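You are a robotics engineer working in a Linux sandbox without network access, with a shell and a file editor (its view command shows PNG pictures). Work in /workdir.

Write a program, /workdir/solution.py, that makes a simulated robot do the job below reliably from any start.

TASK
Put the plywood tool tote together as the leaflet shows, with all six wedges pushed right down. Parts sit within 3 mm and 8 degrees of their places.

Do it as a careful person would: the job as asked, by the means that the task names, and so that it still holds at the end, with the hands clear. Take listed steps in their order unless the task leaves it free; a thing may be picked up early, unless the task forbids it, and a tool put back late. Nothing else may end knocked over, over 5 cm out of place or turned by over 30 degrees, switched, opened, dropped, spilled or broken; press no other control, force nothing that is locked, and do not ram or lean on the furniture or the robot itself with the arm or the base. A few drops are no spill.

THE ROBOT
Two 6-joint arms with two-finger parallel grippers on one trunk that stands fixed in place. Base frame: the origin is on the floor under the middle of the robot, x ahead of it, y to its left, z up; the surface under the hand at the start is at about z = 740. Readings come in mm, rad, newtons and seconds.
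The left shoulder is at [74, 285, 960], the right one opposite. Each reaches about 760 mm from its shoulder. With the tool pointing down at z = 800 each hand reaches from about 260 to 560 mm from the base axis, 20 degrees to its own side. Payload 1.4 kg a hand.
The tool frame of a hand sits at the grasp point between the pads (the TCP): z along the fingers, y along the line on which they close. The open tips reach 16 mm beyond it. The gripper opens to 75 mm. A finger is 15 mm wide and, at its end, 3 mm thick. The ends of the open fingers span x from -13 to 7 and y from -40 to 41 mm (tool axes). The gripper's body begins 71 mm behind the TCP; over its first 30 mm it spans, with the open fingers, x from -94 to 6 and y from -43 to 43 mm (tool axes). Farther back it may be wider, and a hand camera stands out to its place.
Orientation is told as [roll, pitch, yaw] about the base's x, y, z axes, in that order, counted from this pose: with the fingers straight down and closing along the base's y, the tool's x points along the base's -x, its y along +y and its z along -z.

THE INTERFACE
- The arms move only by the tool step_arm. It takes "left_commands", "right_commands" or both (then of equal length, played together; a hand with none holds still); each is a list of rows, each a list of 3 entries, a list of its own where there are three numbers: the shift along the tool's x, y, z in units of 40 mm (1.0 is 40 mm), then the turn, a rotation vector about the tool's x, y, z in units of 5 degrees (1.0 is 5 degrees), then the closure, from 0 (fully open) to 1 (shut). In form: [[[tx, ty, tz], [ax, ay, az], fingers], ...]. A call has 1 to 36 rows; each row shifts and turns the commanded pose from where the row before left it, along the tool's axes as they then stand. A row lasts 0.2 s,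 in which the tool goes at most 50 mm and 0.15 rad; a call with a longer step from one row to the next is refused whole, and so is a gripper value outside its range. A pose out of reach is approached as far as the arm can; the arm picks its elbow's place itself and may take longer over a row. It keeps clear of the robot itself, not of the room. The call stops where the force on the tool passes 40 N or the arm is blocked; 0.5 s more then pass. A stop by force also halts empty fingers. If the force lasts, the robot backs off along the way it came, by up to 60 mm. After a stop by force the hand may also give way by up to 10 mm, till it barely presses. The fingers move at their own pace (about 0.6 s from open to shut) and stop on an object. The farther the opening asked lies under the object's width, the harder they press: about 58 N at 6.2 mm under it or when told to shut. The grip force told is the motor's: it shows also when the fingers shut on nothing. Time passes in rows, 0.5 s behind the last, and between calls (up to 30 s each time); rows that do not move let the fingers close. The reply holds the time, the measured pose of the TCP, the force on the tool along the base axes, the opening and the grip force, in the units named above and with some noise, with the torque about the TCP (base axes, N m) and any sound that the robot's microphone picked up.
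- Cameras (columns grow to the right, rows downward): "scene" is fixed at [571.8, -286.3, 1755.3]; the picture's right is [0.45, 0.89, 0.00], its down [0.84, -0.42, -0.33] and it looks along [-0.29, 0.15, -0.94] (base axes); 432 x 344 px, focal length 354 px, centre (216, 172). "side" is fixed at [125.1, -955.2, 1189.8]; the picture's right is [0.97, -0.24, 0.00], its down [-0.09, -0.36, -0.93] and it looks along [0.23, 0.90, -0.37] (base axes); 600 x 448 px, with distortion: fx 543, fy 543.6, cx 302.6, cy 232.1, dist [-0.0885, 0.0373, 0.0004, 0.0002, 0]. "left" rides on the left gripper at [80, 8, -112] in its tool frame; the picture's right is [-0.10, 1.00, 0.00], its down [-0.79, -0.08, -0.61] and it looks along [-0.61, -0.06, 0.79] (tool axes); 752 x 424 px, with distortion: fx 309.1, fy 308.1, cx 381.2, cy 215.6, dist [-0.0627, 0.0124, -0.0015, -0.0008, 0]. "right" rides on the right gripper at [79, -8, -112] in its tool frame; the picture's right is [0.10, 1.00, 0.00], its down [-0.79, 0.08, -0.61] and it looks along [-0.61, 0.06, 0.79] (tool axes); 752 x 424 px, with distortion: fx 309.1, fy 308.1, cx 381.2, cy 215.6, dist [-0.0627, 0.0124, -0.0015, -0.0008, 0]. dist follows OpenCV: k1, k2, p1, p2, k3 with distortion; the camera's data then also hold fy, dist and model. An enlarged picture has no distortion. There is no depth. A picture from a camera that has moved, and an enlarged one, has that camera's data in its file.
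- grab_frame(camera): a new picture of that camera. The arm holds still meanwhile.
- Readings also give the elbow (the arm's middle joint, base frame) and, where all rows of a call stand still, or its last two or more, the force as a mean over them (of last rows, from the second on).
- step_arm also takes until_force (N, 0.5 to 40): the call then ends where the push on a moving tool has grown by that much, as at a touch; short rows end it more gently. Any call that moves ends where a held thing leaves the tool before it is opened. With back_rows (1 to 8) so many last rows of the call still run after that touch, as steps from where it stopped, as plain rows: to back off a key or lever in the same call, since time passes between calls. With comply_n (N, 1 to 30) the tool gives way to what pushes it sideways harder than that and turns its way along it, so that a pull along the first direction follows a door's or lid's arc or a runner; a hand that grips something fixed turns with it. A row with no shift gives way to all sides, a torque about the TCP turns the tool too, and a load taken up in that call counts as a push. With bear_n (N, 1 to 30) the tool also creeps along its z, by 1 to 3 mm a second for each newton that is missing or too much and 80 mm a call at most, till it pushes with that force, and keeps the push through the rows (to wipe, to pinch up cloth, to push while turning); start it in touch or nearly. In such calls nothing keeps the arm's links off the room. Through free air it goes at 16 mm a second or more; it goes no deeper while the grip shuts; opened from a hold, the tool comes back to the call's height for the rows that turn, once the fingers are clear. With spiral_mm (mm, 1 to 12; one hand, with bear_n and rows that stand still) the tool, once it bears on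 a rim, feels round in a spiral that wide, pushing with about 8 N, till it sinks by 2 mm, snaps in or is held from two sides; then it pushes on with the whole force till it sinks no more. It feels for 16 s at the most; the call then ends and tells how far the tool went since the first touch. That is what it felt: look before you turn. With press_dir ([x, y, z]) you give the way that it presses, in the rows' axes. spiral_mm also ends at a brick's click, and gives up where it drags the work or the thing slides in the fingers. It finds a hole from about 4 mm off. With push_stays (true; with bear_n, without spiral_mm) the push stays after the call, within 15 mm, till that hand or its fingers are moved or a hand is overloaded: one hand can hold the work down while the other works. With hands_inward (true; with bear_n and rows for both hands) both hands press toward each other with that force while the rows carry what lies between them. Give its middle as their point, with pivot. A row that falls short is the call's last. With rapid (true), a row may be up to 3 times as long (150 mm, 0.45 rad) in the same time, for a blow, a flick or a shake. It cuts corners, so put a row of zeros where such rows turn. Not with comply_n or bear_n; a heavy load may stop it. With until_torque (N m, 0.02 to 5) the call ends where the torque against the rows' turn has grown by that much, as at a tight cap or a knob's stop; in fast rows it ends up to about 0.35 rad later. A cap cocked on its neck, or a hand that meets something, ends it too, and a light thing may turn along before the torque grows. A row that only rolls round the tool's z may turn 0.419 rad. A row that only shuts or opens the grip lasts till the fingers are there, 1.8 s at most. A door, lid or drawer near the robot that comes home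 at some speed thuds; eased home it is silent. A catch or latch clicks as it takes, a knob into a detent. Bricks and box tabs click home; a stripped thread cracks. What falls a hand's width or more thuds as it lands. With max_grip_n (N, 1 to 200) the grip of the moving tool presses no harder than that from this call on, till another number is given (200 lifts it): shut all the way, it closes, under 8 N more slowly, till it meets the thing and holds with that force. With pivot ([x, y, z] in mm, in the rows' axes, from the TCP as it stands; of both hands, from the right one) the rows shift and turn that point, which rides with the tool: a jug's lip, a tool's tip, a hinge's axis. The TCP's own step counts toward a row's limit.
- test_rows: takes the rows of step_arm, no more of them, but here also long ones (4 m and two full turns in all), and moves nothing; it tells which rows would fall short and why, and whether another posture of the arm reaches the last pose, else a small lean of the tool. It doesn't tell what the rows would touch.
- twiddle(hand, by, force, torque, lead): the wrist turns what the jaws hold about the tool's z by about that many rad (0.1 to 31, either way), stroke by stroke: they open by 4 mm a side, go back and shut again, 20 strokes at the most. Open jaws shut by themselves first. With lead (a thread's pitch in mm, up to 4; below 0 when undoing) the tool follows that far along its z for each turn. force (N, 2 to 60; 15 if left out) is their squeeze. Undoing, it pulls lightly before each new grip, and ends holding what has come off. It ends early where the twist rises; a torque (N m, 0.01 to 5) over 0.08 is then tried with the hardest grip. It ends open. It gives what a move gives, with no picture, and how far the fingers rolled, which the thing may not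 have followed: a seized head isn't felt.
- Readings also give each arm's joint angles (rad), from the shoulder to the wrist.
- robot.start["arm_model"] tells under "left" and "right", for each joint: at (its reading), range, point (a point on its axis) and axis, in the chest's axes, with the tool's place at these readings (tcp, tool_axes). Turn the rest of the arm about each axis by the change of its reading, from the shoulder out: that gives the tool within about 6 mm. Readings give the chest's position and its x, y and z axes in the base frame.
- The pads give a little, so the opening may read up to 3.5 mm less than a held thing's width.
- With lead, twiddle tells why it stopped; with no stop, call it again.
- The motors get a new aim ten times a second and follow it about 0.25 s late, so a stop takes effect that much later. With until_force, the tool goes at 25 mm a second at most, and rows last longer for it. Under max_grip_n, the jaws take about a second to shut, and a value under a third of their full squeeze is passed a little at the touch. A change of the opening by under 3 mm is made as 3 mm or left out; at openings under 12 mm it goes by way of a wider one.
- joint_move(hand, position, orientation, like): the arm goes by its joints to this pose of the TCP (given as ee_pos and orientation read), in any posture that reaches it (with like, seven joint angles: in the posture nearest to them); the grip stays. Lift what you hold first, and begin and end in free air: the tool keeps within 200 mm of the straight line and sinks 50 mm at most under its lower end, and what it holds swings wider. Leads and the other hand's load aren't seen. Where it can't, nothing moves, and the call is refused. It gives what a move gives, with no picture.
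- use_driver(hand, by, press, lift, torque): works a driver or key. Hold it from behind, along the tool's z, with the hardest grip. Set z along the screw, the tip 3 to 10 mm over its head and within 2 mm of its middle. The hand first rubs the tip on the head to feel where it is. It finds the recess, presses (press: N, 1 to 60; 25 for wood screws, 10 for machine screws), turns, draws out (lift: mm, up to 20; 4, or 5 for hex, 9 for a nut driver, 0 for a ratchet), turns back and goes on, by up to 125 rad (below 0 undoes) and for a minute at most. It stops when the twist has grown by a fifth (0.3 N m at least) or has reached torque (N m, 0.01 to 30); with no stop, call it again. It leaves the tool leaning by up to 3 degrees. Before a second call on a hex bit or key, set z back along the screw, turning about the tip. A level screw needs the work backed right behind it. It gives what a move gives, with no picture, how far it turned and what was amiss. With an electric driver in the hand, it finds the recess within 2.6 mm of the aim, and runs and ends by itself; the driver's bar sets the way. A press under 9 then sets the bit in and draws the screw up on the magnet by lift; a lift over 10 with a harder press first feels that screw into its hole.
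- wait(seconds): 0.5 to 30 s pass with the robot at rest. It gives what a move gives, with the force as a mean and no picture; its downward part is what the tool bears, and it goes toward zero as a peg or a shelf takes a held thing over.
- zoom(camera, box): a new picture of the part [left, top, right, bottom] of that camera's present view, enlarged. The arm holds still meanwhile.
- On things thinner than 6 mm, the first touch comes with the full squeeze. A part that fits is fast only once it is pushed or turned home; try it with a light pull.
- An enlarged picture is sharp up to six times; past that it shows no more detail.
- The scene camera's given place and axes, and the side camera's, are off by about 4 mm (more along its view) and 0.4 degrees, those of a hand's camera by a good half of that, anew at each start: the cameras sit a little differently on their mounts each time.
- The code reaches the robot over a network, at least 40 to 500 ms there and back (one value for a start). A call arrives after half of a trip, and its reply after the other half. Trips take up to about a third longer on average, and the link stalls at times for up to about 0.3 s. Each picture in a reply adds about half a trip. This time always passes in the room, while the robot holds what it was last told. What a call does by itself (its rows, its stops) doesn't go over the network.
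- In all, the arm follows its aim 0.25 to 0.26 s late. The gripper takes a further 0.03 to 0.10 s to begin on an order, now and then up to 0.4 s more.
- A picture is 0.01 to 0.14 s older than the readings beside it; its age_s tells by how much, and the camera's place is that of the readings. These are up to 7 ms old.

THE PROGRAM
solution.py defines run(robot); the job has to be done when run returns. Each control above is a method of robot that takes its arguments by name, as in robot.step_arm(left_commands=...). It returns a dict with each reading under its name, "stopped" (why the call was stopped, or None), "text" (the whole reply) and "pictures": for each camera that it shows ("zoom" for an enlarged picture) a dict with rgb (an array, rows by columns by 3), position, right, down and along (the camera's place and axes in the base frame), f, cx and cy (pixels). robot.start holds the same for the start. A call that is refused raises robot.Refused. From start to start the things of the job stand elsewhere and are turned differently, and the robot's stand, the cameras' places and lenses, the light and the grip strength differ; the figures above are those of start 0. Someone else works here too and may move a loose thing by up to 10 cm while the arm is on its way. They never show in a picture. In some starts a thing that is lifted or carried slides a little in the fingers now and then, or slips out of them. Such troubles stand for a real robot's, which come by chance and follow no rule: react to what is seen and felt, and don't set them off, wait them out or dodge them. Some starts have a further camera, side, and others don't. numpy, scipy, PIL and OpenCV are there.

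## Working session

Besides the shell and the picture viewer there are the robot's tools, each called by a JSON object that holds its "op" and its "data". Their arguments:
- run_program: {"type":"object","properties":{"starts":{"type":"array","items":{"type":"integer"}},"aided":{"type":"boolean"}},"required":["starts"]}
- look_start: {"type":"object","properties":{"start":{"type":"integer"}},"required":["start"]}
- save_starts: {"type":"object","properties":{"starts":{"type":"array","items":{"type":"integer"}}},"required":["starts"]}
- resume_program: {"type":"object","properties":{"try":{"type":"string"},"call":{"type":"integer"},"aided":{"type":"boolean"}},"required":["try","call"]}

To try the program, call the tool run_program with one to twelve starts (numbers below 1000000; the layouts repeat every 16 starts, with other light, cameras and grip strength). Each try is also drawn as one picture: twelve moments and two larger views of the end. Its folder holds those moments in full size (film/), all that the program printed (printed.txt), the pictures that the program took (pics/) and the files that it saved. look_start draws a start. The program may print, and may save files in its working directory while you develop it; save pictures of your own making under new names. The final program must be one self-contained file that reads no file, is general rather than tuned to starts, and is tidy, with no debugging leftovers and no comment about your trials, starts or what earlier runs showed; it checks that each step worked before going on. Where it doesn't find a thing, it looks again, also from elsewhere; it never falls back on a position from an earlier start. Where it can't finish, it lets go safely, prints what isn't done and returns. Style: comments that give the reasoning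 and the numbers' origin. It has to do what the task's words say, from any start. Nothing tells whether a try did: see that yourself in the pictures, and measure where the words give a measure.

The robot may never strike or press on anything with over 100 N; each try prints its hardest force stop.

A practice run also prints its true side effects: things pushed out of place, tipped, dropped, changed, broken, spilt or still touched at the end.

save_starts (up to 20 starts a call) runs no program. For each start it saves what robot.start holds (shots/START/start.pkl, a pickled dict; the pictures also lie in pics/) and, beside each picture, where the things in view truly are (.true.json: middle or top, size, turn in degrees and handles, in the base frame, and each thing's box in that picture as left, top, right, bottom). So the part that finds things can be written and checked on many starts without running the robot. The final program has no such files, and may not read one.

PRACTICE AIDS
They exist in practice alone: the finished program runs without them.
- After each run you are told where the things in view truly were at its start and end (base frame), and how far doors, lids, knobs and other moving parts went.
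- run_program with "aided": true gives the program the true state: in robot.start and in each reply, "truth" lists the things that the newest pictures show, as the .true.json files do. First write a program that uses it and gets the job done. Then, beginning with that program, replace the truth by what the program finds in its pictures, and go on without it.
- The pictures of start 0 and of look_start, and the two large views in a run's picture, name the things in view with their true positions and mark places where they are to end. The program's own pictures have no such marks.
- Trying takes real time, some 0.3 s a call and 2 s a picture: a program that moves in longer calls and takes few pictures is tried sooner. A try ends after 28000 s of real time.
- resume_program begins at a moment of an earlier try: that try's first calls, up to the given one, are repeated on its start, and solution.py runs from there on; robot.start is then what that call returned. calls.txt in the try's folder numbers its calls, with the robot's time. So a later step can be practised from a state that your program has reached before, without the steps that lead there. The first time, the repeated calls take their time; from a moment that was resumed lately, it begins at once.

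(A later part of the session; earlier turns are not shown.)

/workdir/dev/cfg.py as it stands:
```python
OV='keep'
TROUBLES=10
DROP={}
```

```bash
cd /workdir; cat src/k_job.py
```

```text
# ---------------------------------------------------------------------------
# Finding again what has been moved or dropped
# ---------------------------------------------------------------------------

class Finder(Worker):
    def close_views(self, points):
        """Close pictures of the points: from above, and then from each free hand."""
        yield self.picture(self.scene, points, 60)
        for arm in sorted(self.arms, key=lambda a: -a.sign * points[:, 1].mean()):
            try:
                if not arm.held:
                    self.hand_view(arm, points, 200)
                    yield self.picture(arm.camera, points, 60)
            except Trouble:
                pass

    def is_there(self, part):
        local, stands = part.local, part.parent is not None and part.parent.shape in (HOLDER, REST)
        for picture in self.close_views(apply(part.T, part.shape.outline)):
            fit = self.place([picture], part, [(local, on_table(6, 2))]) if stands else self.fit([picture])
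            count, share = fit.seen(part)
            if count >= 25 and not 0.4 < share < 0.6:
                return share > 0.5
        return True

    def find_in_seat(self, part):
        """Looks whether a part that has gone from beside an open seat has dropped into it, or part of the way."""
        seats = [seat for step in self.steps for seat in step if seat.shape is part.shape and not seat.part]
        gaps = [norm((seat.at()[:3, 3] - part.T[:3, 3]) * (1, 1, 0.5)) - seat.depth for seat in seats]
        if min(gaps, default=np.inf) > 30:
            return False
        seat = seats[np.argmin(gaps)]
        way, before = seat.facing(part), part.T
        guesses = [before] + [way.at(short) for short in np.arange(0, min(seat.depth, 60), 8)]
        points = np.vstack([apply(T, part.shape.outline) for T in (before, way.at())])
        for picture in itertools.islice(self.close_views(points), 1, None):
            found = []
            for part.T in guesses:
                fit = Fit([picture], [part], self.hiders() + [part], {part: loose(1.2 + 2.5 * np.abs(way.direction()), 3)}, 3)
                if fit.agrees([part], 25, 0.65) and offsets(part, way)[0].max() < seat.depth:
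                    found.append((fit.score, part.T))
            if found:
                part.T = max(found, key=lambda f: f[0])[1]
                part.ride_on(seat.on)
                self.things.append(part)
                seat.part, seat.tries = part, 0
                return True
        part.T = before
        return False

    def resting(self, shape, T, eye):
        """The pose T, brought along the line of sight from the eye till it first touches something."""
        ray = unit(apply(T, shape.middle) - eye)
        poses = np.array([shifted(T, mm * ray) for mm in range(-180, 120, 3)])
        room = clearance(carried(poses, shape.outline), np.zeros(len(shape.outline)), self.things).min(1)
        return poses[(room < 0).argmax()]

    def fallen_poses(self, picture, part, point, reach):
        """The poses near the point at which the picture best shows the part, lying at any slant or standing."""
        shape, eye, hiders = part.shape, picture.camera.T[:3, 3], self.hiders()
        known = np.zeros(picture.size[::-1], np.uint8)
        pixels, _, span = Fit([picture], self.things, hiders, {}, 0)._points(picture)[:3]
        cv2.polylines(known, np.stack([pixels - span / 2, pixels + span / 2], 1).round().astype(np.int32), False, 1,
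                      max(round(2 * GRID * picture.f[0] / norm(point - eye)), 1))
        found = []
        for T in slanted_places(picture, shape, point, reach, known):
            for roll in [0, np.pi / 2][:1 + (shape is BAR)]:
                part.T = self.resting(shape, T @ pose(R=rot(X * roll)), eye)
                for share in (1, 0.4):
                    middle = apply(part.T, shape.middle)
                    basis = loose((3, 3, 15), (7, 7, 2), turn_onto(Z, eye - middle), middle - part.T[:3, 3])
                    fit = Fit([picture], [part], hiders + [part], {part: share * basis}, 2)
                found += [(fit.score, part.T)] if fit.agrees([part], 50, 0.55) else []
        upright = pose(-shape.low[2] * Z)
        standing = likely_places(picture, [(shape, upright)], around(point, reach), (0, np.pi), 8)
        standing = [T @ upright for T in standing if self.is_vacant(shape, T @ upright)]
        return [T for _, T in sorted(found, key=lambda f: -f[0])[:3]] + standing[:2]

    def rate_pose(self, part, pictures):
        """Fits the part to pictures from several sides. Returns the score, or 0 unless two of them bear it out."""
        hiders = self.things + [part]
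        for share in (1, 0.3):
            basis = loose(6, 4, None, part.T[:3, :3] @ part.shape.middle)
            fit = Fit(pictures, [part], hiders, {part: share * basis, **{p.camera: loose(0.7, 0.15) for p in pictures}}, 3)
            T = part.T
            shares = [Fit([p], [part], hiders, {part: loose(0.3, 0.1)}, 1).agrees([part], 25, 0.6) for p in pictures]
            fit.undo()
            part.T = T
        say("    cand", apply(T, part.shape.middle).round(), T[:3, 1].round(2), fit.seen(part), shares, round(fit.score))
        return fit.score * (sum(shares) >= 2 and fit.agrees([part], 80, 0.6) and self.is_vacant(part.shape, T))

    def find_fallen(self, part):
        """Looks for a panel or the bar round where it was last known, from above and with each free hand."""
        shape, last = part.shape, part.T
        point = np.r_[apply(last, shape.middle)[:2], TABLE + 40]
        slots = [] if shape is BAR else [seat.at() for seat in self.places_to_lay(shape)[0]]
        pictures = [self.overview().fixed()]
        for reach in (180, 330):
            guesses = self.fallen_poses(pictures[0], part, point, reach)
            aim = apply(guesses[0], shape.middle) if guesses else point
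            for arm in [arm for arm in self.arms if not arm.held]:
                try:
                    pictures.append(self.hand_view(arm, aim + box(-90, 90, -90, 90, 0, 0), 290, 130).fixed())
                    guesses += self.fallen_poses(pictures[-1], part, point, reach)
                except Trouble:
                    pass
            guesses += [T for T in slots if norm(T[:2, 3] - point[:2]) < 70]       # it may have dropped back into its holder
            score, T = max(((self.rate_pose(part, pictures), part.T) for part.T in guesses), key=lambda r: r[0], default=(0, last))
            if score > 0:
                part.T = T @ pose(R=rot(X * np.pi * (shape is BAR and T[2, 2] < 0)))      # the bar is alike either way up
                self.level_out(part)
                self.things.append(part)
                return
        part.T = last
        raise Trouble(f"the {part.name} is not to be seen")

    def level_out(self, part):
        """A part that is found within 5 degrees and 4 mm of lying on the bare table does so."""
        axis = np.abs(part.T[2, :3]).argmax()
        up, middle = part.T[:3, axis] * np.sign(part.T[2, axis]), apply(part.T, part.shape.middle)
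        sunk = middle[2] - TABLE - (part.shape.high - part.shape.middle)[axis]
        if angle_between(up, Z) < 5 * DEG and abs(sunk) < 4:
            part.T = twisted(part.T, np.r_[-sunk * Z, rotvec(turn_onto(up, Z))], middle)

    def find_again(self, root, overview):
        """Puts a thing that stands on the table, with all that it carries, where it now is. Returns whether it was seen."""
        group = [root] + [thing for thing in self.group(root) if thing is not root]
        zoom = self.picture(self.scene, corners_of(group), 60)
        fit = self.fit([zoom], {root: on_table(3, 1.5)})
        if fit.seen(*group)[0] >= 30 and not fit.agrees(group, 30, 0.5) and not fit.agrees([root], 30, 0.6):
            near, far = around(root.T[:3, 3], 130), around(root.T[:3, 3], 300)
            turns = heading(root.T) + np.array([-70, 70]) * DEG
            views = itertools.chain([(overview, near), (overview, far)], ((p, far) for p in self.hand_views(near, 165)))
            zoom = next(filter(None, (self.spot(picture, group, area, turns) for picture, area in views)), None)
        if zoom and root is self.block:     # its holes repeat, so it fits nearly as well one hole off
            places = [root.T @ pose(X * k * np.diff(BLOCK_HOLES)[0]) for k in (0, -1, 1)]
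            root.T = max(((Fit([zoom], [root], self.hiders(), {root: on_table(2, 1)}).score, root.T) for root.T in places),
                         key=lambda r: r[0])[1]
        return bool(zoom)

    def take_stock(self):
        overview = self.overview()
        unseen = [root for root in [self.floor, self.block, self.rest] + self.of(HOLDER) if not self.find_again(root, overview)]
        for part in [thing for thing in self.things if thing in self.doubted and thing.shape in GRASPS]:
            if part is not self.floor and not any(arm.held is part for arm in self.arms) and not self.is_there(part):
                say("LOST", part.name, part.T[:3, 3].round())
                self.lose(part)
        while self.missing:
            part = self.missing[0]
            if part.shape is WEDGE:     # the search for one may have turned up another as well
                count = 7 - sum(other.shape is WEDGE for other in self.missing)
                if len(self.of(WEDGE)) < count and not self.find_in_seat(part):
                    self.find_wedges(part.T[:3, 3], count)
            elif not self.find_in_seat(part):
                self.find_fallen(part)
            say("FOUND", self.things[-1].name, self.things[-1].T[:3, 3].round(), self.things[-1].T[2, :3].round(1))
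            self.missing.pop(0)
        self.doubted = set()
        for root in unseen:     # a fallen part may have hidden it
            if not self.find_again(root, self.overview()) and root is self.floor:
                raise Trouble("the floor is not to be seen")


# ---------------------------------------------------------------------------
# The whole job
# ---------------------------------------------------------------------------

# A smooth run takes some 40 steps; these limits only end one that gets nowhere.
MOST_STEPS, MOST_TROUBLES, MOST_IN_A_ROW, MOST_SLIDES = 200, 25, 4, 8


class Job(Finder):
    upset = 0       # steps that have gone wrong in a row
    troubles = 0    # and in all
    slides = 0      # how often the tote has been slid

    def take_next(self):
        move = self.first_move(self.tidying_move)
        if not move and not self.fallen_panels() and self.slide_tote():
            return
        move = move or self.first_move(self.clearing_move, self.building_move)
        if not move and self.slide_tote(0.2):
            return
        if not move:
            raise Trouble(f"no hand can bring a {self.open_seats()[0].kind} to its place")
        part, seat, cost, arm, grasp, way = move
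        say("=====", seat.kind, seat.at()[:3, 3].round(), "part", part.T[:3, 3].round(), arm.side, round(cost, 1), *(("left", way.left, "ask", way.cost,
            "lean", round(angle_between((way.at() @ grasp["T"])[:3, 2], -Z) / DEG)) if way else ("PASS",)), "w", grasp["width"])
        arm.goal, arm.tries = seat, 0
        self.take(arm, part, grasp, 66 if part.parent is self.floor and part.shape is not WEDGE else 32)
        if way is None:
            self.pass_on(arm, [seat])

    def pass_on(self, arm, seats):
        """Passes the held part to the other hand, if that can bring it to one of the seats. Returns whether it has."""
        part, other = arm.held, arm.other
        meeting = part.shape is not WEDGE and seats and not other.held and self.meeting(arm, part, part.local, seats)
        if not meeting:
            return False
        q, grasp, other.goal = meeting
        say("  PASSING", forward(q, arm.foot)[0][:3, 3].round(), (q / DEG).round(), "w", grasp["width"])
        self.travel(arm, q)
        self.check_seen(self.watch(arm), [part], part.name)
        arm.busy, other.tries = True, arm.tries
        self.close_on(other, part, grasp)
        part.parent, part.local = other.hand, other.lie
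        other.held, other.way_out = part, None
        self.release(arm)
        self.watch(other, slip=2)
        self.park(arm)
        return True

    def lay_anywhere(self, arm):
        """Lowers the held part onto a clear patch of the table, as flat as may be, and lets go. It is then looked for anew."""
        part = arm.held
        spots = self.clearings(part.shape, (WEDGE_LIES if part.shape is WEDGE else LIES[part.shape])[-1:]) @ (*part.shape.middle, 1)
        hands = self.downward(900, 75)
        corners = carried(hands, apply(part.local, part.shape.corners))
        hands[:, :2, 3] = np.resize(spots, (len(hands), 4))[:, :2] - corners.mean(1)[:, :2]
        hands[:, 2, 3] = TABLE + 2 - corners[..., 2].min(1)
        wide = arm.grasp["width"] + arm.grasp["gape"]
        stages = [(hands, wide), (shifted(hands, 50 * Z), wide), (backed(hands, arm.grasp["depth"] + 15), wide)]
        costs = self.rate(arm, stages, self.obstacles(arm, other=False), 0.3) + np.ptp(corners[..., 2], axis=1) / 60
        if costs.min() == np.inf:
            raise Trouble(f"the {part.name} can't be put anywhere")
        say("LAY ANYWHERE", hands[costs.argmin()][:3, 3].round())
        self.travel(arm, arm.angles(shifted(hands[costs.argmin()], 50 * Z)))
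        must(arm.line(hands[costs.argmin()], 6, 0.6))
        arm.relax()
        self.lose(part)
        self.release(arm)
        self.take_stock()

    def tick_off(self, seat):
        """Notes that a part is right in. Driving a wedge draws the floor along by some mm, and an
        end that has none stays behind; so that has to be looked at again."""
        seat.part.home, seat.tries = seat.facing(seat.part).local, 0
        for end in self.steps[0] if seat in self.steps[1] else []:
            if end.part and not self.is_wedged(end):
                end.part.home = None

    def set_down(self, arm):
        """Puts what the arm holds into the seat that it is meant for or, failing that, where it can be taken anew."""
        part, arm.tries = arm.held, arm.tries + 1
        if arm.goal.kind == "wedge" and (arm.tries == 3 or arm.goal not in self.open_seats()):
            arm.tries = max(arm.tries, 3)
            for seat in self.steps[4] if arm.goal.on is self.bar else self.steps[0]:        # this may have slid over the hole
                if seat.part:
                    seat.part.home = None
        places = self.places_to_lay(part.shape)
        options = [[arm.goal]] * (arm.tries <= 2) + (places if arm.tries <= 3 else places[::-1])
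        in_joint = arm.goal.part is part and offsets(part, arm.goal.facing(part))[0].min() < arm.goal.depth
        options = [[arm.goal]] if in_joint else options     # carrying it off would drag the tote along
        seat, way = next(((seat, way) for seat in itertools.chain(*options) for way in [self.bring(arm, seat)] if way), (None, None))
        if not way and in_joint:
            part.ride_on(self.floor)
            self.release(arm)
            raise Trouble(f"the {part.name} can't be pushed right in")
        if not way:
            if arm.tries > 4 or not any(self.pass_on(arm, seats) for seats in options):
                self.lay_anywhere(arm)
            return
        say("  way", way.kind, "left", way.left, "ask", way.cost)
        arm.failures.append(way.at() @ inv(part.local))     # till it has worked
        try:
            eyes = self.feed(arm, way)
            arm.failures.pop()
        except Trouble:
            # A part that is in its joint would drag the tote along if it were drawn out; it is let go and pressed home.
            if not (arm.has_hold() and way.depth and offsets(part, way)[0].min() < way.gates[-1] - 5):
                raise
            arm.relax()
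            eyes = []
        part.ride_on(way.on if way.on.shape else None)
        for other in itertools.chain(*self.steps):
            if other is seat:
                seat.part, seat.tries = part, seat.tries * (seat.part is part)
            elif other.part is part:
                other.part = None
        self.release(arm)
        right_in = self.inspect(arm, part, seat, eyes)
        self.withdraw(arm.other)
        if seat.part and right_in and not (way.left and part.shape is WEDGE):      # that one hasn't been pushed yet
            self.tick_off(seat)
        if seat.kind == "block" and not right_in and offsets(part, seat.facing(part))[0].max() > 4:
            self.inspect(self.press(part, seat, 4), part, seat)

    def drive_home(self, seat):
        """Works on a part that is in its seat but not right in. If that is of no use, it is taken out again."""
        part, seat.tries = seat.part, seat.tries + 1
        sideways = seat.kind in ("end", "bar")
        if seat.tries > len(seat.pushes) and not sideways:
            seat.part = None
        elif self.inspect(None if sideways else self.press(part, seat, seat.pushes[seat.tries - 1]), part, seat):
            self.tick_off(seat)
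        elif seat.kind == "bar":
            self.centre_bar(seat)
        elif seat.kind == "end":
            plan = self.plan([part], [seat], 0.6).get((part, seat))
            if plan is None or seat.tries > 6:
                raise Trouble("an end can't be pushed right on")
            _, arm, grasp, _ = plan
            arm.goal, arm.tries = seat, 0
            self.take(arm, part, grasp, 0)

    def centre_bar(self, seat):
        """Draws the bar, which lies in both windows, to the middle of the tote."""
        bar, middle = self.bar, seat.facing(self.bar).local
        bar.local = bar.home = shifted(middle, X * bar.local[0, 3])
        cost, *handle = self.best_handle([bar], [pose(-bar.home[0, 3] * self.floor.T[:3, 0])], self.group(bar))
        if cost == np.inf or seat.tries > 6:
            raise Trouble("the bar can't be brought to the middle")
        arm = handle[0]
        say("CENTRE BAR", bar.home[0, 3].round(1), arm.side, round(cost, 1), apply(handle[2]["T"], FINGERTIP * Z).round(), handle[2]["width"])
        with self.handling(*handle):
            along = self.floor.T[:3, 0]
            goal = shifted(arm.hand.T, -bar.home[0, 3] * along)
            must(arm.settle(goal, lambda: abs((arm.hand.T - goal)[:3, 3] @ along) / 0.7))
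            bar.local, bar.home = middle, None      # it is looked at once more
            arm.relax()

    def slide_tote(self, gain=None):
        """Slides the tote to where it suits the hands better. Returns whether there was such a move."""
        gain = gain or (2.5 if any(seat.part for seat in self.steps[0]) else 1.0)      # most is gained before the ends go on
        move = self.slides < MOST_SLIDES and self.sliding_move(gain)
        if not move:
            return False
        arm, part, grasp, goal = move
        self.slides += 1
        with self.handling(arm, part, grasp):
            grip = inv(self.floor.T) @ arm.hand.T
            stopped = arm.line(goal @ grip, 6, 0.6, 3)
            arm.relax()
            self.floor.T = twisted(self.floor.T, difference(arm.hand.T @ inv(grip), self.floor.T) * (1, 1, 0, 0, 0, 1))
        must(stopped)
        self.take_stock()
        return True

    def regroup(self):
        """Gets the hands out of the work and looks at the whole bench again."""
        for arm in self.arms:
            if arm.held and arm.gap < 4:
                part, arm.held = arm.held, None
                self.lose(part)
                arm.set_opening(10)     # the robot may stop one more call for what has left the fingers
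            elif arm.held and not arm.has_hold():       # it has turned in the fingers, and is only laid down
                arm.grasp["width"], arm.tries = arm.gap + 1, 3
        for arm in sorted(self.arms, key=lambda a: a.held is None):
            self.withdraw(arm)
        for arm in self.arms:
            if arm.held:
                self.examine(arm)
        self.take_stock()
        if any(arm.held and arm.goal.on is self.floor for arm in self.arms):       # the grip was chosen for where the tote lay
            self.slide_tote()

    def review(self):
        """A last look at the tote from either side. Returns whether every part is still in its place."""
        for arm in self.arms:
            points = corners_of(self.group(self.floor))
            self.hand_view(arm, points[arm.sign * (points[:, 1] - self.floor.T[1, 3]) > 0], 240)
        self.doubted &= set(self.group(self.floor))
        if self.doubted:
            say("DOUBTED", [(t.name, t.T[:3, 3].round()) for t in self.doubted])
            self.take_stock()
        return not self.open_seats()

    def step(self):
        """Does the next thing that there is to do. Returns whether the tote is finished."""
        holding = [arm for arm in self.arms if arm.held]
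        unfinished = [seat for seat in self.open_seats() if seat.part]
        if not self.steps:
            self.survey()
            self.steps = self.seats()
        elif self.upset:
            self.regroup()
        elif holding:
            self.set_down(holding[0])
        elif unfinished:
            self.drive_home(unfinished[0])
        elif not self.open_seats():
            return self.review()
        elif self.doubted:
            say("DOUBTED", [(t.name, t.T[:3, 3].round()) for t in self.doubted])
            self.regroup()
        else:
            self.take_next()
        return False

    def attempt(self, action):
        """Runs the action and notes whether it has gone wrong; a fit that breaks down counts as that, too."""
        try:
            result, self.upset = action(), 0
            return result
        except (Trouble, self.robot.Refused, ValueError) as trouble:
            say("TROUBLE", trouble)
            print(f"Hitch: {trouble}.")
            self.upset, self.troubles = self.upset + 1, self.troubles + 1
            return None

    def stand_down(self):
        """Lays down what is still held, and takes the hands away."""
        for arm in self.arms * 3:
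            self.attempt(lambda: self.withdraw(arm))
            if arm.held and arm.gap > 4:
                arm.tries = max(arm.tries, 3)
                self.attempt(lambda: self.set_down(arm))
        for arm in self.arms:
            if arm.held:        # no place will take it: it is lowered onto whatever is under it
                drop = next(mm for mm in range(0, 900, 2) if clearance(
                    corners_of([arm.held])[None] - mm * Z, np.zeros(len(arm.held.shape.corners)), self.obstacles(arm)).min() < 3)
                self.attempt(lambda: arm.line(shifted(arm.hand.T, -drop * Z), 6))
                arm.held.ride_on(None)
                arm.held = None
                self.attempt(lambda: arm.set_opening(75))
        for arm in self.arms * 2:
            self.attempt(lambda: self.park(arm, 105))

    def work(self):
        finished = False
        for _ in range(MOST_STEPS):
            finished = self.attempt(self.step)
            if finished or self.upset >= MOST_IN_A_ROW or self.troubles >= MOST_TROUBLES:
                break
        self.stand_down()
        if finished:
            print("The tote is together and all six wedges are down.")
        else:
            left = [seat.kind for step in self.steps for seat in step if not seat.is_done()]
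            left = [kind for k, kind in enumerate(left) if kind != "bar" or "bar" in left[:k]]
            print("Not done: " + (", ".join(left) or "the last check" if self.steps else "the parts were not all found") + ".")


def run(robot):
    Job(robot).work()
```

```bash
cd /workdir; cat src/j_work.py
```

```text
# ---------------------------------------------------------------------------
# Taking a part and setting it in
# ---------------------------------------------------------------------------

IN_PLANE = np.array([1, 0, 1, 0, 1, 0])     # the pads square a part up; only these ways can it lie off between them


def offsets(part, way, up=0.0):
    """How far the part's key points lie short of their seat, and how they lie beside the way there."""
    gaps = apply(way.at(), way.keys) + up * Z - apply(part.T, way.keys)
    short = gaps @ way.direction()
    return short, gaps - np.outer(short, way.direction())


def is_pinched(part):
    """Whether a part that rides on a hand reaches in between its pads."""
    pads = np.array([(x, 0, z) for x in (-6, 0, 5) for z in (FINGERTIP, 8, 0, -10)])
    return part.shape.distance(apply(inv(part.local), pads)).min() < 1


class Worker(Planner):
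    # Seeing the part

    def views(self, arm, part, eyes, points, whole, get):
        """Pictures for placing a part: a wedge needs an enlarged one, the other parts fill the view as it is."""
        pictures = [get(arm.camera)] if whole or part.shape is not WEDGE else []
        if part.shape is WEDGE:
            pictures.append(get(arm.camera, corners_of([part]), 32))
        return pictures + [get(eye, points, 45) for eye in eyes]

    def place(self, pictures, part, guesses):
        """Fits all that is in view. The part has few edges beside the rest, so it also gets a search of its own
        from each guess (a pose on its parent and its looseness). Later ones have to do clearly better; the second
        is tried only if the first isn't good, and the rest only if both are poor."""
        part.local, basis = guesses[0]
        fit = self.fit(pictures, {part: basis}, 3)
        best = joint = (fit.seen(part)[1] + 0.03, part.local)
        for k, (part.local, looseness) in enumerate(guesses):
            count, share = Fit(pictures, [part], self.hiders(), {part: looseness}, 4).seen(part)
            possible = count > 0.6 * fit.seen(part)[0] and all(is_pinched(part) for arm in self.arms if arm.held is part)
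            best = max(best, (share * possible - 0.07 * min(k, 2), part.local), key=lambda b: b[0])
            if k < 2 and (best[0] > 0.8 - 0.2 * k or fit.seen(part)[0] < 12):
                break
        part.local = best[1]
        return fit if best is joint else self.fit(pictures, {part: basis / 3}, 1)

    def is_plausible(self, fit, bodies):
        """Where things are right, 60 % or more of their edges are found, and elsewhere some 30 %."""
        count, share = fit.seen(*bodies)
        return count < 12 or share > 0.42

    def check_seen(self, fit, bodies, name):
        if not self.is_plausible(fit, bodies):
            raise Trouble(f"the {name} is not where it should be")

    def sight(self, arm, part, whole):
        """Places the hand and a part that it is about to take."""
        play = ((0.6, 0.4, 0.3), (1, 1, 2)) if part.shape is WEDGE else ((1, 0.3, 0), (0.1, 0, 0.2))
        pictures = self.views(arm, part, [], None, whole, self.picture)
        fit = self.fit(pictures, {part: loose(*play, part.T)} if part.parent and part.home is None else {}, 3)
        if not self.is_plausible(fit, [part]):
            self.doubted.add(part)
            if part.shape is WEDGE:
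                self.lose(part)
            raise Trouble(f"the {part.name} is not where it should be")

    def in_hand(self, arm, slip):
        """How a held part may lie between the pads: it slides by slip mm and swings about the fingertips.
        The bar, held by two edges, may also have rolled a little."""
        part = arm.held
        basis = loose((slip, 0.3, slip), (0.6, 1.5 * slip, 0.7), arm.hand.T, apply(arm.hand.T, FINGERTIP * Z) - part.T[:3, 3])
        return np.hstack([basis, loose(0, (2 * slip, 0, 0), part.T)]) if arm.holds_by_edges() else basis

    def watch(self, arm, eyes=(), points=None, whole=False, slip=0.8):
        """Places the held part and what is round it, by the hand's own camera and the other eyes."""
        part, meant = arm.held, arm.grasp["T"]
        if not arm.has_hold():
            raise Trouble(f"the {part.name} has slipped out")
        off = difference(inv(arm.lie @ meant), np.eye(4))
        local = arm.lie if part.shape is BAR else inv(meant @ twisted(np.eye(4), off * IN_PLANE))
        pictures = self.views(arm, part, eyes, points, whole, self.picture)
        # It may have slid down between the pads, or swung about the fingertips.
        down, wide = unit(arm.hand.T[2, :3] * (-1, 0, -1)), self.in_hand(arm, 5)
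        slides = np.r_[0, np.arange(12, max(arm.grasp["depth"], 45), 10)]
        moves = [np.r_[mm * down, 0, 0, 0] for mm in slides] + [np.r_[0, 0, 0, Y * a * DEG] for a in (-45, -22, 22, 45)]
        starts = [local] + [inv(meant)] * int(norm(off[:3]) > 8)        # an earlier slide may have been misjudged
        guesses = [(twisted(start, move, FINGERTIP * Z), wide) for start in starts for move in moves]
        fit = self.place(pictures, part, [(local, self.in_hand(arm, slip))] + guesses)
        # The hand's own camera gives the same picture each time, with the same error in depth, which mustn't add up.
        moved = norm(apply(part.local, part.shape.corners) - apply(local, part.shape.corners), axis=1).max()
        if eyes or moved > 2:
            arm.lie = part.local
        arm.has_slid = not eyes and (arm.has_slid or moved > 8)
        say("     in hand", (difference(inv(part.local @ meant), np.eye(4)) / SHIFT_TURN).round(1), fit.seen(part))
        return fit

    def examine(self, arm):
        """A hand's own camera sees a panel edge on, and may miss that it has slid. So the other looks at it from aside."""
        part, other = arm.held, arm.other
        points = np.vstack([corners_of([part]), corners_of([part]) - 40 * Z])

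        def cost():
            view = self.imagined(other.camera)
            aside = abs(unit(other.camera.T[:3, 3] - points.mean(0)) @ arm.hand.T[:3, 1])
            return -4 * aside * self.count_seen(view, part) / len(part.shape.edge) - 0.2 * min(len(self.in_view([view])), 3)

        bodies, q = self.obstacles(other), None
        if not other.held:
            self.ready(other, other.opening)
            q = self.best_of(other, self.viewpoints(other, points.mean(0), 220, 400, 5), lambda qs: self.room(other, qs, bodies) > 25, cost)
        corners = q is not None and self.route(other, q, bodies)
        if corners:
            self.go_by(other, corners)
            self.watch(arm, [other.camera], points, True, 2)
            self.park(other)
        else:
            self.watch(arm, [self.scene], points, True, 2)

    def inspect(self, arm, part, seat, eyes=()):
        """Places a part that has been let go, as it was left or in its seat. Returns whether it is right in."""
        way = seat.facing(part)
        if arm is None:
            arm = max(self.arms, key=lambda a: a.sign * part.T[1, 3] - 1000 * bool(a.held))
            self.hand_view(arm, apply(part.T, part.shape.outline), 150 + part.shape.radius)
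        gap = min(norm(way.at()[:3, 3] - part.T[:3, 3]), 20)
        basis = loose(1 + np.abs(way.direction()) * max(gap / 3, 3 * (seat.kind in ("end", "bar"))), 1.5 + gap / 3)       # these may slide
        points = self.focus(way, part, 0)
        if sum(self.count_seen(p, part) for p in self.views(arm, part, eyes, points, False, self.imagined)) < 20:
            self.hand_view(arm, apply(part.T, part.shape.outline), 150)
        pictures = self.views(arm, part, eyes, points, False, self.picture)
        seated = way.local if part.parent else way.at()
        fit = self.place(pictures, part, [(part.local, basis), (seated, loose(1, 1.5))])
        short, beside = offsets(part, way)
        say("   left at", short.round(1), (beside @ way.on.T[:3, :3]).round(1).tolist(),
            (difference(part.T, way.at())[3:] @ way.on.T[:3, :3] / DEG).round(1), fit.seen(part))
        if not fit.agrees([part], 10, 0.42):
            self.lose(part)
            raise Trouble(f"the {part.name} hasn't stayed where it was put")
        if seat.kind in ("table", "rest", "holder") and short.max() < 9:     # one picture tells badly how high it stands
            part.T = twisted(way.at(), difference(part.T, way.at()) * (1, 1, 0, 0, 0, 1))
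        # Well within the task's 3 mm and 8 degrees; a wedge has to be down to what a picture can tell.
        least, most = (-3, 1.0) if part.shape is WEDGE else (-1.3, 1.3) if seat.kind == "bar" else (-3, 1.8)
        return (least < short.min() and short.max() < most and
                norm(beside, axis=1).max() < 2.8 and norm(difference(part.T, way.at())[3:]) < 6 * DEG)

    def focus(self, way, part, gate):
        """What an enlarged picture has to show of the part and its seat."""
        keys = np.vstack([apply(way.at(short), way.keys) for short in (gate - 16, gate + 10)])
        return np.vstack([keys - 40 * Z, keys + 25 * Z]) if part.shape is BAR else np.vstack([keys, corners_of([part])])

    # Taking

    def make_room(self, arm, hands):
        """Sends the other arm away if it is near any of these poses."""
        angles = np.array([arm.angles(T) for T in hands])
        if not arm.other.busy and self.room(arm, angles, arm.other.bodies, table=False).min() < 28:
            self.park(arm.other)

    def withdraw(self, arm):
        """Takes the hand out of a tight place, by the way that was noted on going in."""
        way_out, arm.way_out, arm.busy = arm.way_out, None, False
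        if way_out is not None:
            if arm.push.any():
                arm.relax()
            must(arm.line(way_out, 10, 0.5))

    def close_on(self, arm, part, grasp):
        """Brings the open fingers round the part, by sight, and shuts them."""
        def hand(back=0.0):
            return backed(part.T @ grasp["come"], back)

        def slip():
            return inv(hand(back)) @ arm.hand.T

        def miss():
            return np.abs((apply(slip(), FINGERTIP * Z) - FINGERTIP * Z) / (2.0, 1.5, 2.5)).max()

        self.ready(arm, grasp["span"] + grasp["gape"])
        arm.grasp = grasp.copy()
        arm.grasp["T"], arm.grasp["width"] = grasp["come"], grasp["span"]
        arm.failures.append(hand())     # till it has worked
        self.make_room(arm, [hand(), hand(grasp["depth"])])
        self.travel(arm, arm.angles(hand(grasp["depth"] + HOVER)))
        self.sight(arm, part, True)
        if self.rate_taking(arm, part, np.array([grasp]), 1.0)[0] == np.inf:
            raise Trouble(f"the {part.name} can't be taken as planned")
        arm.way_out = hand(grasp["depth"] + HOVER)
        must(arm.line(hand(grasp["depth"] + 3), 15, 1.0, 3))
        self.sight(arm, part, False)
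        for back in [grasp["depth"] + 3, 0] if grasp["gape"] < 10 else [0]:       # fingers that enter slots are lined up first
            for _ in range(2):
                must(arm.settle(hand(back), miss))
                self.sight(arm, part, False)
                say("take miss", round(miss(), 2), difference(slip(), np.eye(4)) / SHIFT_TURN)
                if miss() < 1.2:
                    break
        arm.lie = inv(grasp["come"] @ twisted(np.eye(4), difference(slip(), np.eye(4)) * IN_PLANE))
        arm.set_opening(0)
        say("gap", arm.gap)
        if part.shape is BAR:
            arm.follow_roll()
        if not arm.has_hold():
            arm.set_opening(grasp["span"] + grasp["gape"])
            self.doubted.add(part)
            raise Trouble(f"the fingers have missed the {part.name}")
        arm.failures.pop()

    @contextlib.contextmanager
    def handling(self, arm, part, grasp):
        """Takes hold of a part of the tote, and lets go whatever happens, since it must not be lifted."""
        self.close_on(arm, part, grasp)
        try:
            yield
        finally:
            self.release(arm)

    def take(self, arm, part, grasp, lift):
        self.close_on(arm, part, grasp)
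        part.parent, part.local, part.home = arm.hand, arm.lie, None
        arm.held, arm.way_out, arm.has_slid = part, None, False
        if lift:
            must(arm.line(shifted(arm.hand.T, lift * Z), 6, 0.6))
        self.watch(arm, slip=1.0 if grasp["span"] == grasp["width"] else 2.0)

    # Setting in

    def best_way(self, arm, seat):
        """The way into the seat that suits the part as it really lies in the hand, or None."""
        grasp = np.array([arm.grasp])
        grasp["T"], grasp["span"] = inv(arm.held.local), grasp["width"] + 4 * arm.holds_by_edges()
        for allow in (0.0, 1.0):
            best = (np.inf, None)
            for way in seat.ways():
                if way.cost < best[0]:
                    best = min(best, (self.rate_seating(arm, arm.held, way, grasp, allow)[0], way), key=lambda b: b[0])
            if best[1]:
                return best[1]
        return None

    def bring(self, arm, seat):
        """Carries the held part to just before its seat, with a look from higher up on the way in case
        someone has moved things. Returns the way in, or None if there is none with this grip."""
        def waiting(way, up):
            return shifted(way.at(way.depth + 15), up * Z + (1 + up / 20) * way.aside()) @ inv(arm.held.local)

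        way = self.best_way(arm, seat)
        if way is None or seat.part is arm.held:        # the latter is in its seat already, but not right in
            return way
        self.make_room(arm, [waiting(way, 0), way.at(way.left) @ inv(arm.held.local)])
        for up in (60, 85, 40):
            q = arm.reach(waiting(way, up), 2)
            if spare(q) > 0 and self.room(arm, q, self.obstacles(arm, other=False))[0] > 15:
                self.travel(arm, q)
                fit = self.watch(arm, whole=True)
                self.check_seen(fit, self.group(seat.on), seat.on.name)
                if arm.held.shape is not WEDGE and (arm.has_slid or not fit.agrees([arm.held], 25, 0.66)):
                    self.examine(arm)
                way = self.best_way(arm, seat)
                break
        if way:
            self.travel(arm, arm.angles(waiting(way, 0)))
            arm.way_out = waiting(way, 0)
        return way

    def footholds(self, arm, margin):
        """Angles that have the shut fingertips 18 mm over the floor, between its feet. Room between
        the ends is scarce, so the poses with the best margin(angles) are varied over a few rounds."""
        low, high = np.array([(-np.pi, 0, -np.pi, -60, -48), (np.pi, 60 * DEG, np.pi, 60, 48)])
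        numbers = self.random.uniform(low, high, (1500, 5))
        for _ in range(4):
            azimuth, lean, spin, x, y = numbers.T
            T = np.tile(np.eye(4), (len(x), 1, 1))
            T[:, :3, :3] = Rotation.from_euler("ZYZ", np.c_[azimuth, np.pi - lean, spin]).as_matrix()
            T[:, :3, 3] = apply(self.floor.T, np.c_[x, y, np.full(len(x), DECK_Z + 18)])
            q = arm.reach(backed(T, FINGERTIP))
            able = spare(q) > 10 * DEG
            if not able.any():
                return q[able]
            q, margins = q[able], margin(q[able])
            best = numbers[able][np.argsort(-np.minimum(margins, 4))[:40]]
            numbers = np.clip(np.repeat(best, 8, 0) + self.random.normal(0, 0.04 * (high - low), (8 * len(best), 5)), low - (9, 0, 9, 0, 0), high + (9, 0, 9, 0, 0))
        return q

    def helper_for(self, arm, way, gate):
        """Brings the other hand to where its camera best shows how the held part meets the gate. For an end
        it also holds the floor down, which is too light to stay put. Returns the further cameras to use."""
        part, other, holds = arm.held, arm.other, way.kind == "end"
        across = np.eye(3) - 0.7 * np.outer(way.direction(), way.direction())

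        def doubt():
            pictures = self.views(arm, part, [other.camera], self.focus(way, part, gate), True, self.imagined)
            shown = self.in_view(pictures)
            fit = Fit(pictures, shown, self.hiders(), self.freedoms(pictures, shown, {part: self.in_hand(arm, 2)}), 0)
            spreads = fit.doubt_between(part, way.on, apply(part.T, way.keys), fit.foreseen())
            return np.sqrt(np.linalg.eigvalsh(across @ spreads @ across).max())

        def margin(qs):
            centres, radii = other.balls(qs, other.opening)
            apart = clearance(centres, radii, ghosts, 50, table=False).min(1)
            return np.minimum(clearance(centres, radii, bodies).min(1) - (11 if holds else 25), (apart - 30) / 2)

        if way.kind not in ("end", "side", "divider", "bar", "wedge"):     # the other seats are roomy
            return []
        ghosts = []     # the working arm all along its way
        for short in np.linspace(way.left, gate + 15, 2 + int(gate / 80)):
            arm.show(arm.angles(way.at(short) @ inv(part.local)))
            ghosts += [Body("", body.shape, body.T) for body in arm.bodies + [part]]
        arm.show(arm.q, arm.aim - arm.q)
        self.ready(other, 0 if holds else 75)
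        bodies, middle = self.obstacles(other), self.focus(way, part, gate).mean(0)
        options = self.footholds(other, margin) if holds else self.viewpoints(other, middle, 200, 460, 15)
        q = self.best_of(other, options, lambda qs: margin(qs) > 0, lambda: 8 * doubt(), 20)
        if q is None:
            say("no helper")
            self.park(other)
            return [self.scene]
        self.travel(other, q)
        self.fit([self.picture(other.camera)], tries=3)
        say("doubt with other", doubt())
        if holds:
            height = apply(inv(self.floor.T), apply(other.hand.T, FINGERTIP * Z))[2] - DECK_Z
            other.busy, other.way_out = True, shifted(other.hand.T, 8 * Z)
            down = shifted(other.hand.T, -height * Z)
            must(other.line(down, 6))
            must(other.line(down, force=-14 * Z, shake=0.5, calm=3))
        return [other.camera]

    def feed(self, arm, way):
        """Lines the held part up before each gate, eases it through, and pushes it home. Returns the further cameras used."""
        part = arm.held
        up = 4.0 * (way.kind == "end")      # an end is lined up clear of the table, where nothing drags it
        lead = 3.5 * (way.kind in ("end", "bar"))       # a tongue may still stick on its chamfer

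        def hand(short, aside=0.0 * Z):
            return shifted(way.at(short), aside) @ inv(part.local)

        def miss():
            beside = offsets(part, way, up)[1] * (1, 1, 0.3 if up else 1)
            return norm(beside, axis=1).max() / (1.6 if part.shape in (BAR, END) else 1.2)

        def look(gate, whole=False):
            fit = self.watch(arm, eyes, self.focus(way, part, gate), whole)
            self.check_seen(fit, [part], part.name)
            self.check_seen(fit, self.group(way.on), way.on.name)
            short, beside = offsets(part, way)
            arm.way_out = shifted(arm.hand.T, way.aside() - max(way.depth + 18 - short.min(), 0) * way.direction())
            say("   at", short.round(1), (beside @ way.on.T[:3, :3]).round(1).tolist(),
                (difference(part.T, way.at())[3:] @ way.on.T[:3, :3] / DEG).round(1), "bias", (arm.bias / DEG).round(1))
            return short.max()

        def push(short, newtons, aside=0.0 * Z, pace=4):
            point = apply(way.at(short), way.keys).mean(0)
            must(arm.line(hand(short, aside), pace, 1.0, 3, newtons * way.direction() - 3 * Z * bool(up), point))

        def passes(gate):
            for _ in range(3):
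                must(arm.settle(hand(gate + 5.5, up * Z), miss))
                look(gate)
                if miss() < 1:
                    break
            if up:
                must(arm.line(hand(gate + 7, -1.5 * Z), 3, 0.8, 2))
                push(gate + 7, 0)
                push(gate - 14, 4)
            else:
                push(gate - lead - 7, 0, pace=3)
            aside = np.zeros(3)
            for radius in (2.5, 3.5, 5):
                if look(gate) < gate - lead - 2.5:
                    return True
                if way.on is self.bar and self.bar.home[0, 3] * np.sign(way.local[0, 3]) < -2.5:
                    raise Trouble("the bar has slid, and the end covers its hole")
                # It has met the rim. Pressed on lightly, it is slid toward the opening and round it.
                aside = np.clip(aside + offsets(part, way)[1].mean(0), -6, 6)
                push(gate - lead - 1, 2.5, aside)
                must(arm.stir(way.direction(), radius))
                say("   stirred", radius, aside.round(1))
            return look(gate) < gate - lead - 2.5

        arm.busy = True
        gates = [gate for gate in way.gates if way.left + 3 < gate < offsets(part, way)[0].max() + 6]
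        eyes = self.helper_for(arm, way, (gates + [0])[0])
        look((gates + [0])[0], True)
        for gate in gates:
            if way.kind == "bar" and gate != gates[0]:
                # Borne on the window's sill, the bar adds more to the tote's hold on the table than to its drag.
                for short in np.linspace(gates[0] - 15, gate + 20, 5)[1:]:
                    must(arm.line(hand(short, -3 * Z), 8, 0.8, 1))
                    if look(gates[0]) > short + 20:
                        raise Trouble("the bar drags the tote along")
                eyes = self.helper_for(arm, way, gate)
                look(gate)
            if not any(passes(gate) for _ in range(3)):
                raise Trouble(f"the {part.name} doesn't go in")
        # A hard push that meets nothing makes the soft arm swerve, so a wedge is first lowered freely.
        # One in the bar then also draws that back to the middle.
        for _ in range(3 * (way.kind == "wedge")):
            push(way.left + 1, 0, -self.floor.T[:3, 0] * (self.bar.home[0, 3] if way.on is self.bar else 0))
            look(0)
            if way.on is not self.bar or abs(self.bar.home[0, 3]) < 1:
                break
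        beyond = 0.0
        for newtons in [0] if way.left else way.pushes:
            push(way.left - beyond, newtons)
            short = look(0)
            if (-0.8 if part.shape is BAR else -np.inf) < short < 0.8:
                break
            beyond += short * (part.shape is BAR)       # it has no stop, and friction holds it back
        arm.relax()
        if way.depth and short > way.gates[-1] - 2.5:
            raise Trouble(f"the {part.name} isn't far enough in to be let go")
        return eyes

    def release(self, arm):
        arm.held, arm.way_out = None, backed(arm.hand.T, arm.grasp["depth"] + 15)
        arm.set_opening(arm.grasp["width"] + arm.grasp["gape"])
        self.withdraw(arm)

    def press(self, part, seat, newtons):
        """Presses the middle of the part's top down with shut fingertips. Returns the arm that did, if one can."""
        way, top = seat.facing(part), np.array([0, 0, part.shape.high[2]])
        turns = self.downward(900, 50)[:, :3, :3]
        # Leaning fingertips touch with the lowest side of their 12 x 6 mm end.
        touch = np.c_[np.tanh(-4 * turns[:, 2, :2]) * (5, 2.5) - (0.7, 0), np.full(len(turns), FINGERTIP)]

        def hands(T, up):
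            poses = np.tile(np.eye(4), (len(turns), 1, 1))
            poses[:, :3, :3], poses[:, :3, 3] = turns, apply(T, top) + up * Z - (turns @ touch[..., None])[..., 0]
            return poses

        costs = []
        for arm in self.arms:
            stages = [(hands(way.at(), 3), 0.0), (hands(part.T, 25), 0.0)]
            costs.append(self.rate(arm, stages, self.obstacles(arm, [part], other=False), 0.3) + 3 * (1 + turns[:, 2, 2]) +
                         0.1 * np.nan_to_num(travel_time(arm.reach(stages[1][0]), arm.q)))
        which, k = np.unravel_index(np.argmin(costs), (2, len(turns)))
        if costs[which][k] == np.inf:
            return None
        arm = self.arms[which]
        say("PRESS", arm.side, newtons, "lean", round(angle_between(turns[k, :, 2], -Z) / DEG), round(costs[which][k], 1))
        self.ready(arm, 0)
        self.make_room(arm, [hands(part.T, 0)[k]])
        self.travel(arm, arm.angles(hands(part.T, 25)[k]))
        self.inspect(arm, part, seat)
        arm.way_out, over = hands(part.T, 30)[k], hands(part.T, 5)[k]
        must(arm.settle(over, lambda: norm((arm.hand.T @ (*touch[k], 1) - over @ (*touch[k], 1))[:2]) / 1.5))
        must(arm.line(hands(part.T, 0)[k], 3, 0.8))
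        goal = way.at(max(offsets(part, way)[0].mean() - 15, 0))       # on a part that is stuck, each mm more adds 0.6 N
        for force in (2, newtons):
            must(arm.line(hands(goal, 0)[k], 4, 0.8, 3, -force * Z, apply(goal, top)))
        self.withdraw(arm)
        return arm
```

```bash
cd /workdir; cat dev/drive.py; cat dev/stub.py; cat dev/ed.py; cat dev/h.py; cat dev/t10.py; cat sl lg
```

```text
"""dev driver: runs the job with checkpoints; settings in /workdir/dev/cfg.py"""
import h
from h import *
class Enough(Exception): pass
def run(robot):
    cfg={};exec(open('/workdir/dev/cfg.py').read(),cfg)
    h.OV=cfg.get('OV',True)
    h.VERBOSE=cfg.get('VERBOSE',False)
    lib.MOST_TROUBLES=cfg.get('TROUBLES',25)
    robot=begin(robot)
    step=Job.step;n=[0]
    def stepped(job):
        if job.steps: keep(f'ck_{robot.n}',job);say('CHECKPOINT',robot.n,'cpu',round(time.process_time()))
        n[0]+=1
        if n[0]>cfg.get('STEPS',999): raise Enough('steps used')
        try: return step(job)
        except ValueError: say(traceback.format_exc());raise
    Job.step=stepped
    drop=cfg.get('DROP',{}).get(int(os.getcwd().split('start')[-1].split('_')[0]))
    if drop:
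        bring=Worker.bring;seen=[]
        def dropping(job,arm,seat):
            if seat.kind==drop[0] and arm.held not in seen:
                seen.append(arm.held)
                if len(seen)==drop[1]:
                    way=job.best_way(arm,seat);T=shifted(way.at(way.depth+15),60*Z+4*way.aside())@inv(arm.held.local)
                    q=arm.reach(T,2)
                    if not spare(q)>0: q=arm.angles(shifted(T,-20*Z))
                    job.make_room(arm,[T])
                    c=np.array([arm.q]+job.route(arm,q,job.obstacles(arm)));g=np.r_[0,np.cumsum(travel_time(c[1:],c[:-1]))];u=g[-1]*drop[2]
                    job.go_by(arm,list(c[1:][g[1:]<u])+[np.array([np.interp(u,g,x) for x in c.T])])
                    say('DEV DROP',arm.held.T[:3,3].round());arm.set_opening(40);arm.set_opening(0);raise Trouble('dev drop')
            return bring(job,arm,seat)
        Worker.bring=dropping
    def main():
        if cfg.get('RESUME'):
            job=load(cfg['RESUME']);attach(job,robot);patch(job);robot.n=int(cfg['RESUME'].split('_')[-1][:-4]);job.troubles=0
        else: job=Job(robot)
        if cfg.get('EXP'): exec(open(cfg['EXP']).read(),{**vars(h),'job':job,'robot':robot});return
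        job.work();keep(f'end_{robot.n}',job)
    guarded(main)
import os
os.environ['OPENBLAS_NUM_THREADS']=os.environ['OMP_NUM_THREADS']='1'
import sys; sys.path.insert(0,'/workdir/dev')
import drive
def run(robot): drive.run(robot)
def sub(f,a,b):
    f='/workdir/'+f if f.endswith('.py') else '/workdir/src/'+f+'.py'
    s=open(f).read(); assert s.count(a)==1,(f,s.count(a),a); open(f,'w').write(s.replace(a,b))
"""dev harness: records calls, saves overlays of fits, checkpoints"""
import lib,copyreg,traceback,io
from lib import *
_names={id(v):k for k,v in vars(lib).items() if isinstance(v,Shape)}
for i,s in enumerate(FINGERS): _names[id(s)]=f'FINGERS[{i}]'
for i,s in enumerate(LINKS): _names[id(s)]=f'LINKS[{i}]'
def _shape(n): return eval(n,vars(lib))
copyreg.pickle(Shape,lambda s:(_shape,(_names[id(s)],)))
def _shape_name(s): return _names.get(id(s))
def _none(): return None
class Spy:
    def __init__(s,robot):
        s.robot=robot;s.start=robot.start;s.Refused=robot.Refused;s.n=0;s.time=robot.start['time'];s.last=robot.start;s.truth=robot.start.get('truth');s.log=[];s.worst=0
    def __reduce__(s): return (_none,())
    def __getattr__(s,name):
        f=getattr(s.robot,name)
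        def call(**k):
            s.n+=1
            r=f(**k);s.time=r.get('time',s.time)
            if 'left_ee_pos' in r: s.last=r
            if r.get('truth') is not None and r.get('pictures'): s.truth=r['truth']
            if r.get('stopped'): say('  !! stopped:',r['stopped'])
            t=r.get('text','')
            for line in t.splitlines():
                if 'sound' in line.lower() or 'hear' in line.lower(): say('  !! ',line[:150])
            s.log.append((s.n,name,k,{a:b for a,b in r.items() if a not in('pictures','truth')}))
            return r
        return call
spy=None;LOG=None;OV=True;count=[0]
def say(*a):
    LOG.write(f'[{spy.n:4d} {spy.time:6.1f}] '+' '.join(str(x) for x in a)+'\n');LOG.flush()
lib.say=say
_fit=Bench.fit
def fit(self,pictures,free=None,tries=2,**k):
    before={t:t.T for t in self.things+[a.hand for a in self.arms]};t0=time.process_time()
    pre=dumps((self,pictures,free,tries,k)) if OV=='keep' else None
    f=_fit(self,pictures,free,tries,**k)
    count[0]+=1;tag=f'{spy.n:04d}_{count[0]%10}'
    txt=[]
    for b in f.free:
        if b in before:
            d=difference(b.T,before[b])
            if norm(d[:3])>1 or norm(d[3:])>DEG: txt.append(f'{b.name[:5]}:{d[:3].round(1).tolist()}{(d[3:]/DEG).round(1).tolist()}'.replace(' ',''))
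    sup=' '.join(f'{b.name[:3]}{f.seen(b)[0]}/{f.seen(b)[1]*100:.0f}' for b in f.shown if f.seen(b)[0]>8 and (f.seen(b)[1]<.6 or (free and b in free) or b.name=='floor'))
    say(f'  fit {tag} {"".join(p.camera.name[0] for p in pictures)} {time.process_time()-t0:.1f}s',' '.join(txt),'|',sup)
    if OV:
        ims=[overlay(f,i) for i in range(len(pictures))]
        h=max(i.shape[0] for i in ims)
        cv2.imwrite(f'o{tag}.jpg',np.hstack([np.pad(i,((0,h-i.shape[0]),(0,0),(0,0))) for i in ims])[...,::-1],[1,88])
        if pre: open(f'f{tag}.pkl','wb').write(pre)
    return f
Bench.fit=fit
def _pic(camera,rgb,f,centre,dist,size):
    d={'f':f[0],'fy':f[1],'cx':centre[0]+.5,'cy':centre[1]+.5,'dist':dist,'size':size}
    if rgb is not None: d['rgb']=cv2.imdecode(rgb,1)
    return Picture(d,camera)
copyreg.pickle(Picture,lambda p:(_pic,(p.camera,None if p.rgb is None else cv2.imencode('.png',p.rgb)[1],p.f,p.centre,p.dist,p.size)))
def dumps(x): return pickle.dumps(x)
def keep(name,x): open(name+'.pkl','wb').write(dumps(x))
def load(path): return pickle.load(open(path,'rb'))
def attach(job,robot):
    job.robot=robot
    for a in job.arms: a.robot=robot
def begin(robot):
    global spy,LOG
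    spy=Spy(robot);LOG=open('log.txt','w');return spy
def offline():
    global spy,LOG,OV
    class S: n=0;time=0
    spy=S();LOG=sys.stdout;OV=False
_picture=Bench.picture
PICS=[]
def picture(self,*a,**k):
    p=_picture(self,*a,**k)
    if OV=='keep': keep(f'p{spy.n:04d}',(self,p,a,k))
    return p
Bench.picture=picture
def guarded(f):
    try: f()
    except Exception:
        say(traceback.format_exc());print(traceback.format_exc().strip().splitlines()[-1][:200])
    keep('calls',spy.log)

_run=Arm.run
def run_(self,path):
    r=_run(self,path)
    if VERBOSE: say('      ran',len(path),'lag',((self.aim-self.q)/DEG).round(2),'F',spy.last[self.side+'_wrist_force'])
    return r
VERBOSE=False
Arm.run=run_

def patch(job):
    for a in job.arms:
        for k,v in dict(joints=None,failures=[],push=np.zeros(6),grasp=None,goal=None,tries=0,way_out=None,lie=a.held and a.held.local).items(): a.__dict__.setdefault(k,v)
    if not hasattr(job,'table_top'):
        feet=corners_of([job.block]+job.of(HOLDER));job.table_top=np.array([(feet[:,0].min(),feet[:,1].min()-190),(760,feet[:,1].max()+190)]);job.floor_place=job.floor.T
    if not getattr(job,'walls',0):
        feet=corners_of([job.block]+job.of(HOLDER));job.walls=[Body("wall", WALL, pose(Y * y)) for y in (feet[:, 1].min() - 460, feet[:, 1].max() + 460)]
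    job.__dict__.setdefault('waiting',None);job.__dict__.setdefault('missing',[]);job.__dict__.setdefault('doubted',set())
    if getattr(job,'steps',0) and not hasattr(job.steps[0][0],'kind'): job.steps=job.seats()
def surveyed(s):
    b=load(sorted(glob.glob(f'/workdir/runs/02[01]_start{s}/ck_*.pkl'))[0]);patch(b);return b
from h import *
offline()
def desc(seat,c,arm,g,way):
    if way is None: return f"{seat.kind[:2]}:{arm.side[0]}{c:.1f}PASSw{g['width']:.0f}"
    T=way.at()@g['T'];lean=np.sign(T[2,0])*np.arccos(-T[2,2])/DEG
    return f"{way.kind[:2]}{way.at()[:2,3].round() if way.kind in('table','rest') else ''}:{arm.side[0]}{c:.1f}/{lean:.0f}"+(f"w{g['width']:.0f}" if way.kind=='bar' or g['width']>30 else '')+(f"A{way.cost:.1f}" if way.cost else '')
def dry(b,s,slide=True):
    t0=time.time();out=[]
    while b.open_seats() and len(out)<25:
        move=b.first_move(b.tidying_move)
        if not move and slide:
            m=b.sliding_move(2.5 if any(x.part for x in b.steps[0]) else 1.0)
            if m: out.append(f'SLIDE{b.floor.T[:2,3].round()}{heading(b.floor.T)/DEG-90:.0f}>{m[3][:2,3].round()}{heading(m[3])/DEG-90:.0f}');b.floor.T=m[3];continue
        move=move or b.first_move(b.clearing_move,b.building_move)
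        if not move: out.append('STUCK'+str([x.local[:3,3] for x in b.open_seats()]));break
        part,seat,c,arm,g,way=move
        out.append(desc(seat,c,arm,g,way));part.ride_on(seat.on if seat.on.shape else None);part.T=seat.at()
        if seat.kind not in('block','table','rest','holder'): seat.part=part;part.home=seat.local
        if seat.kind=='end' and len(b.open_seats())==1:
            out+=[f'LOOSE{w.T[:3,3].round()}{w.T[:3,:3].round(1).tolist()}' for w in b.spare_parts(WEDGE) if w.parent is None]
    print(s,' '.join(out),round(time.time()-t0),'s',flush=True)
if __name__=='__main__':
  for s in [int(a) for a in sys.argv[2:]]:
    b=surveyed(s);b.steps=b.seats();dry(b,s,int(sys.argv[1]))
#!/bin/bash
# sl run [from] : very short log
W=130 /workdir/lg $1 ${2:-0} | grep -v -e "route sag" -e " cand " -e "in hand" -e CHECKP -e " gap " -e "take miss" -e " way " | sed -e 's/\[\[/[/;s/\]\]/]/;s/doubt with other/d/' | awk '{ if ($0 ~ / at \[/ && $0 !~ /left at/) {s=$0; sub(/.* at /,"",s); sub(/\] .*/,"]",s); printf "%s", s} else if ($0 ~ /left at/) {s=$0; sub(/.*left at /,"",s); sub(/\] .*\(/,"] (",s); printf " left%s", s} else if ($0 ~ /\] d /) {s=$0; sub(/.*\] d /,"",s); printf " d%s ", s} else {printf "\n%s ", $0}}' | cut -c1-${C:-300}; echo
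#!/bin/bash
# lg run [from-call] : short log
f=$(ls -d /workdir/runs/$1* | head -1)/log.txt
grep -v " fit " $f | grep -v " ran " | awk -v a=${2:-0} -F'[][ ]+' '($2+0>=a || $0 !~ /^\[/)' | cut -c1-${W:-150} | sed -e "s/  */ /g" -e "s/ bias.*//" -e "s/\(0\.[0-9][0-9]\)[0-9]*/\1/g"
```

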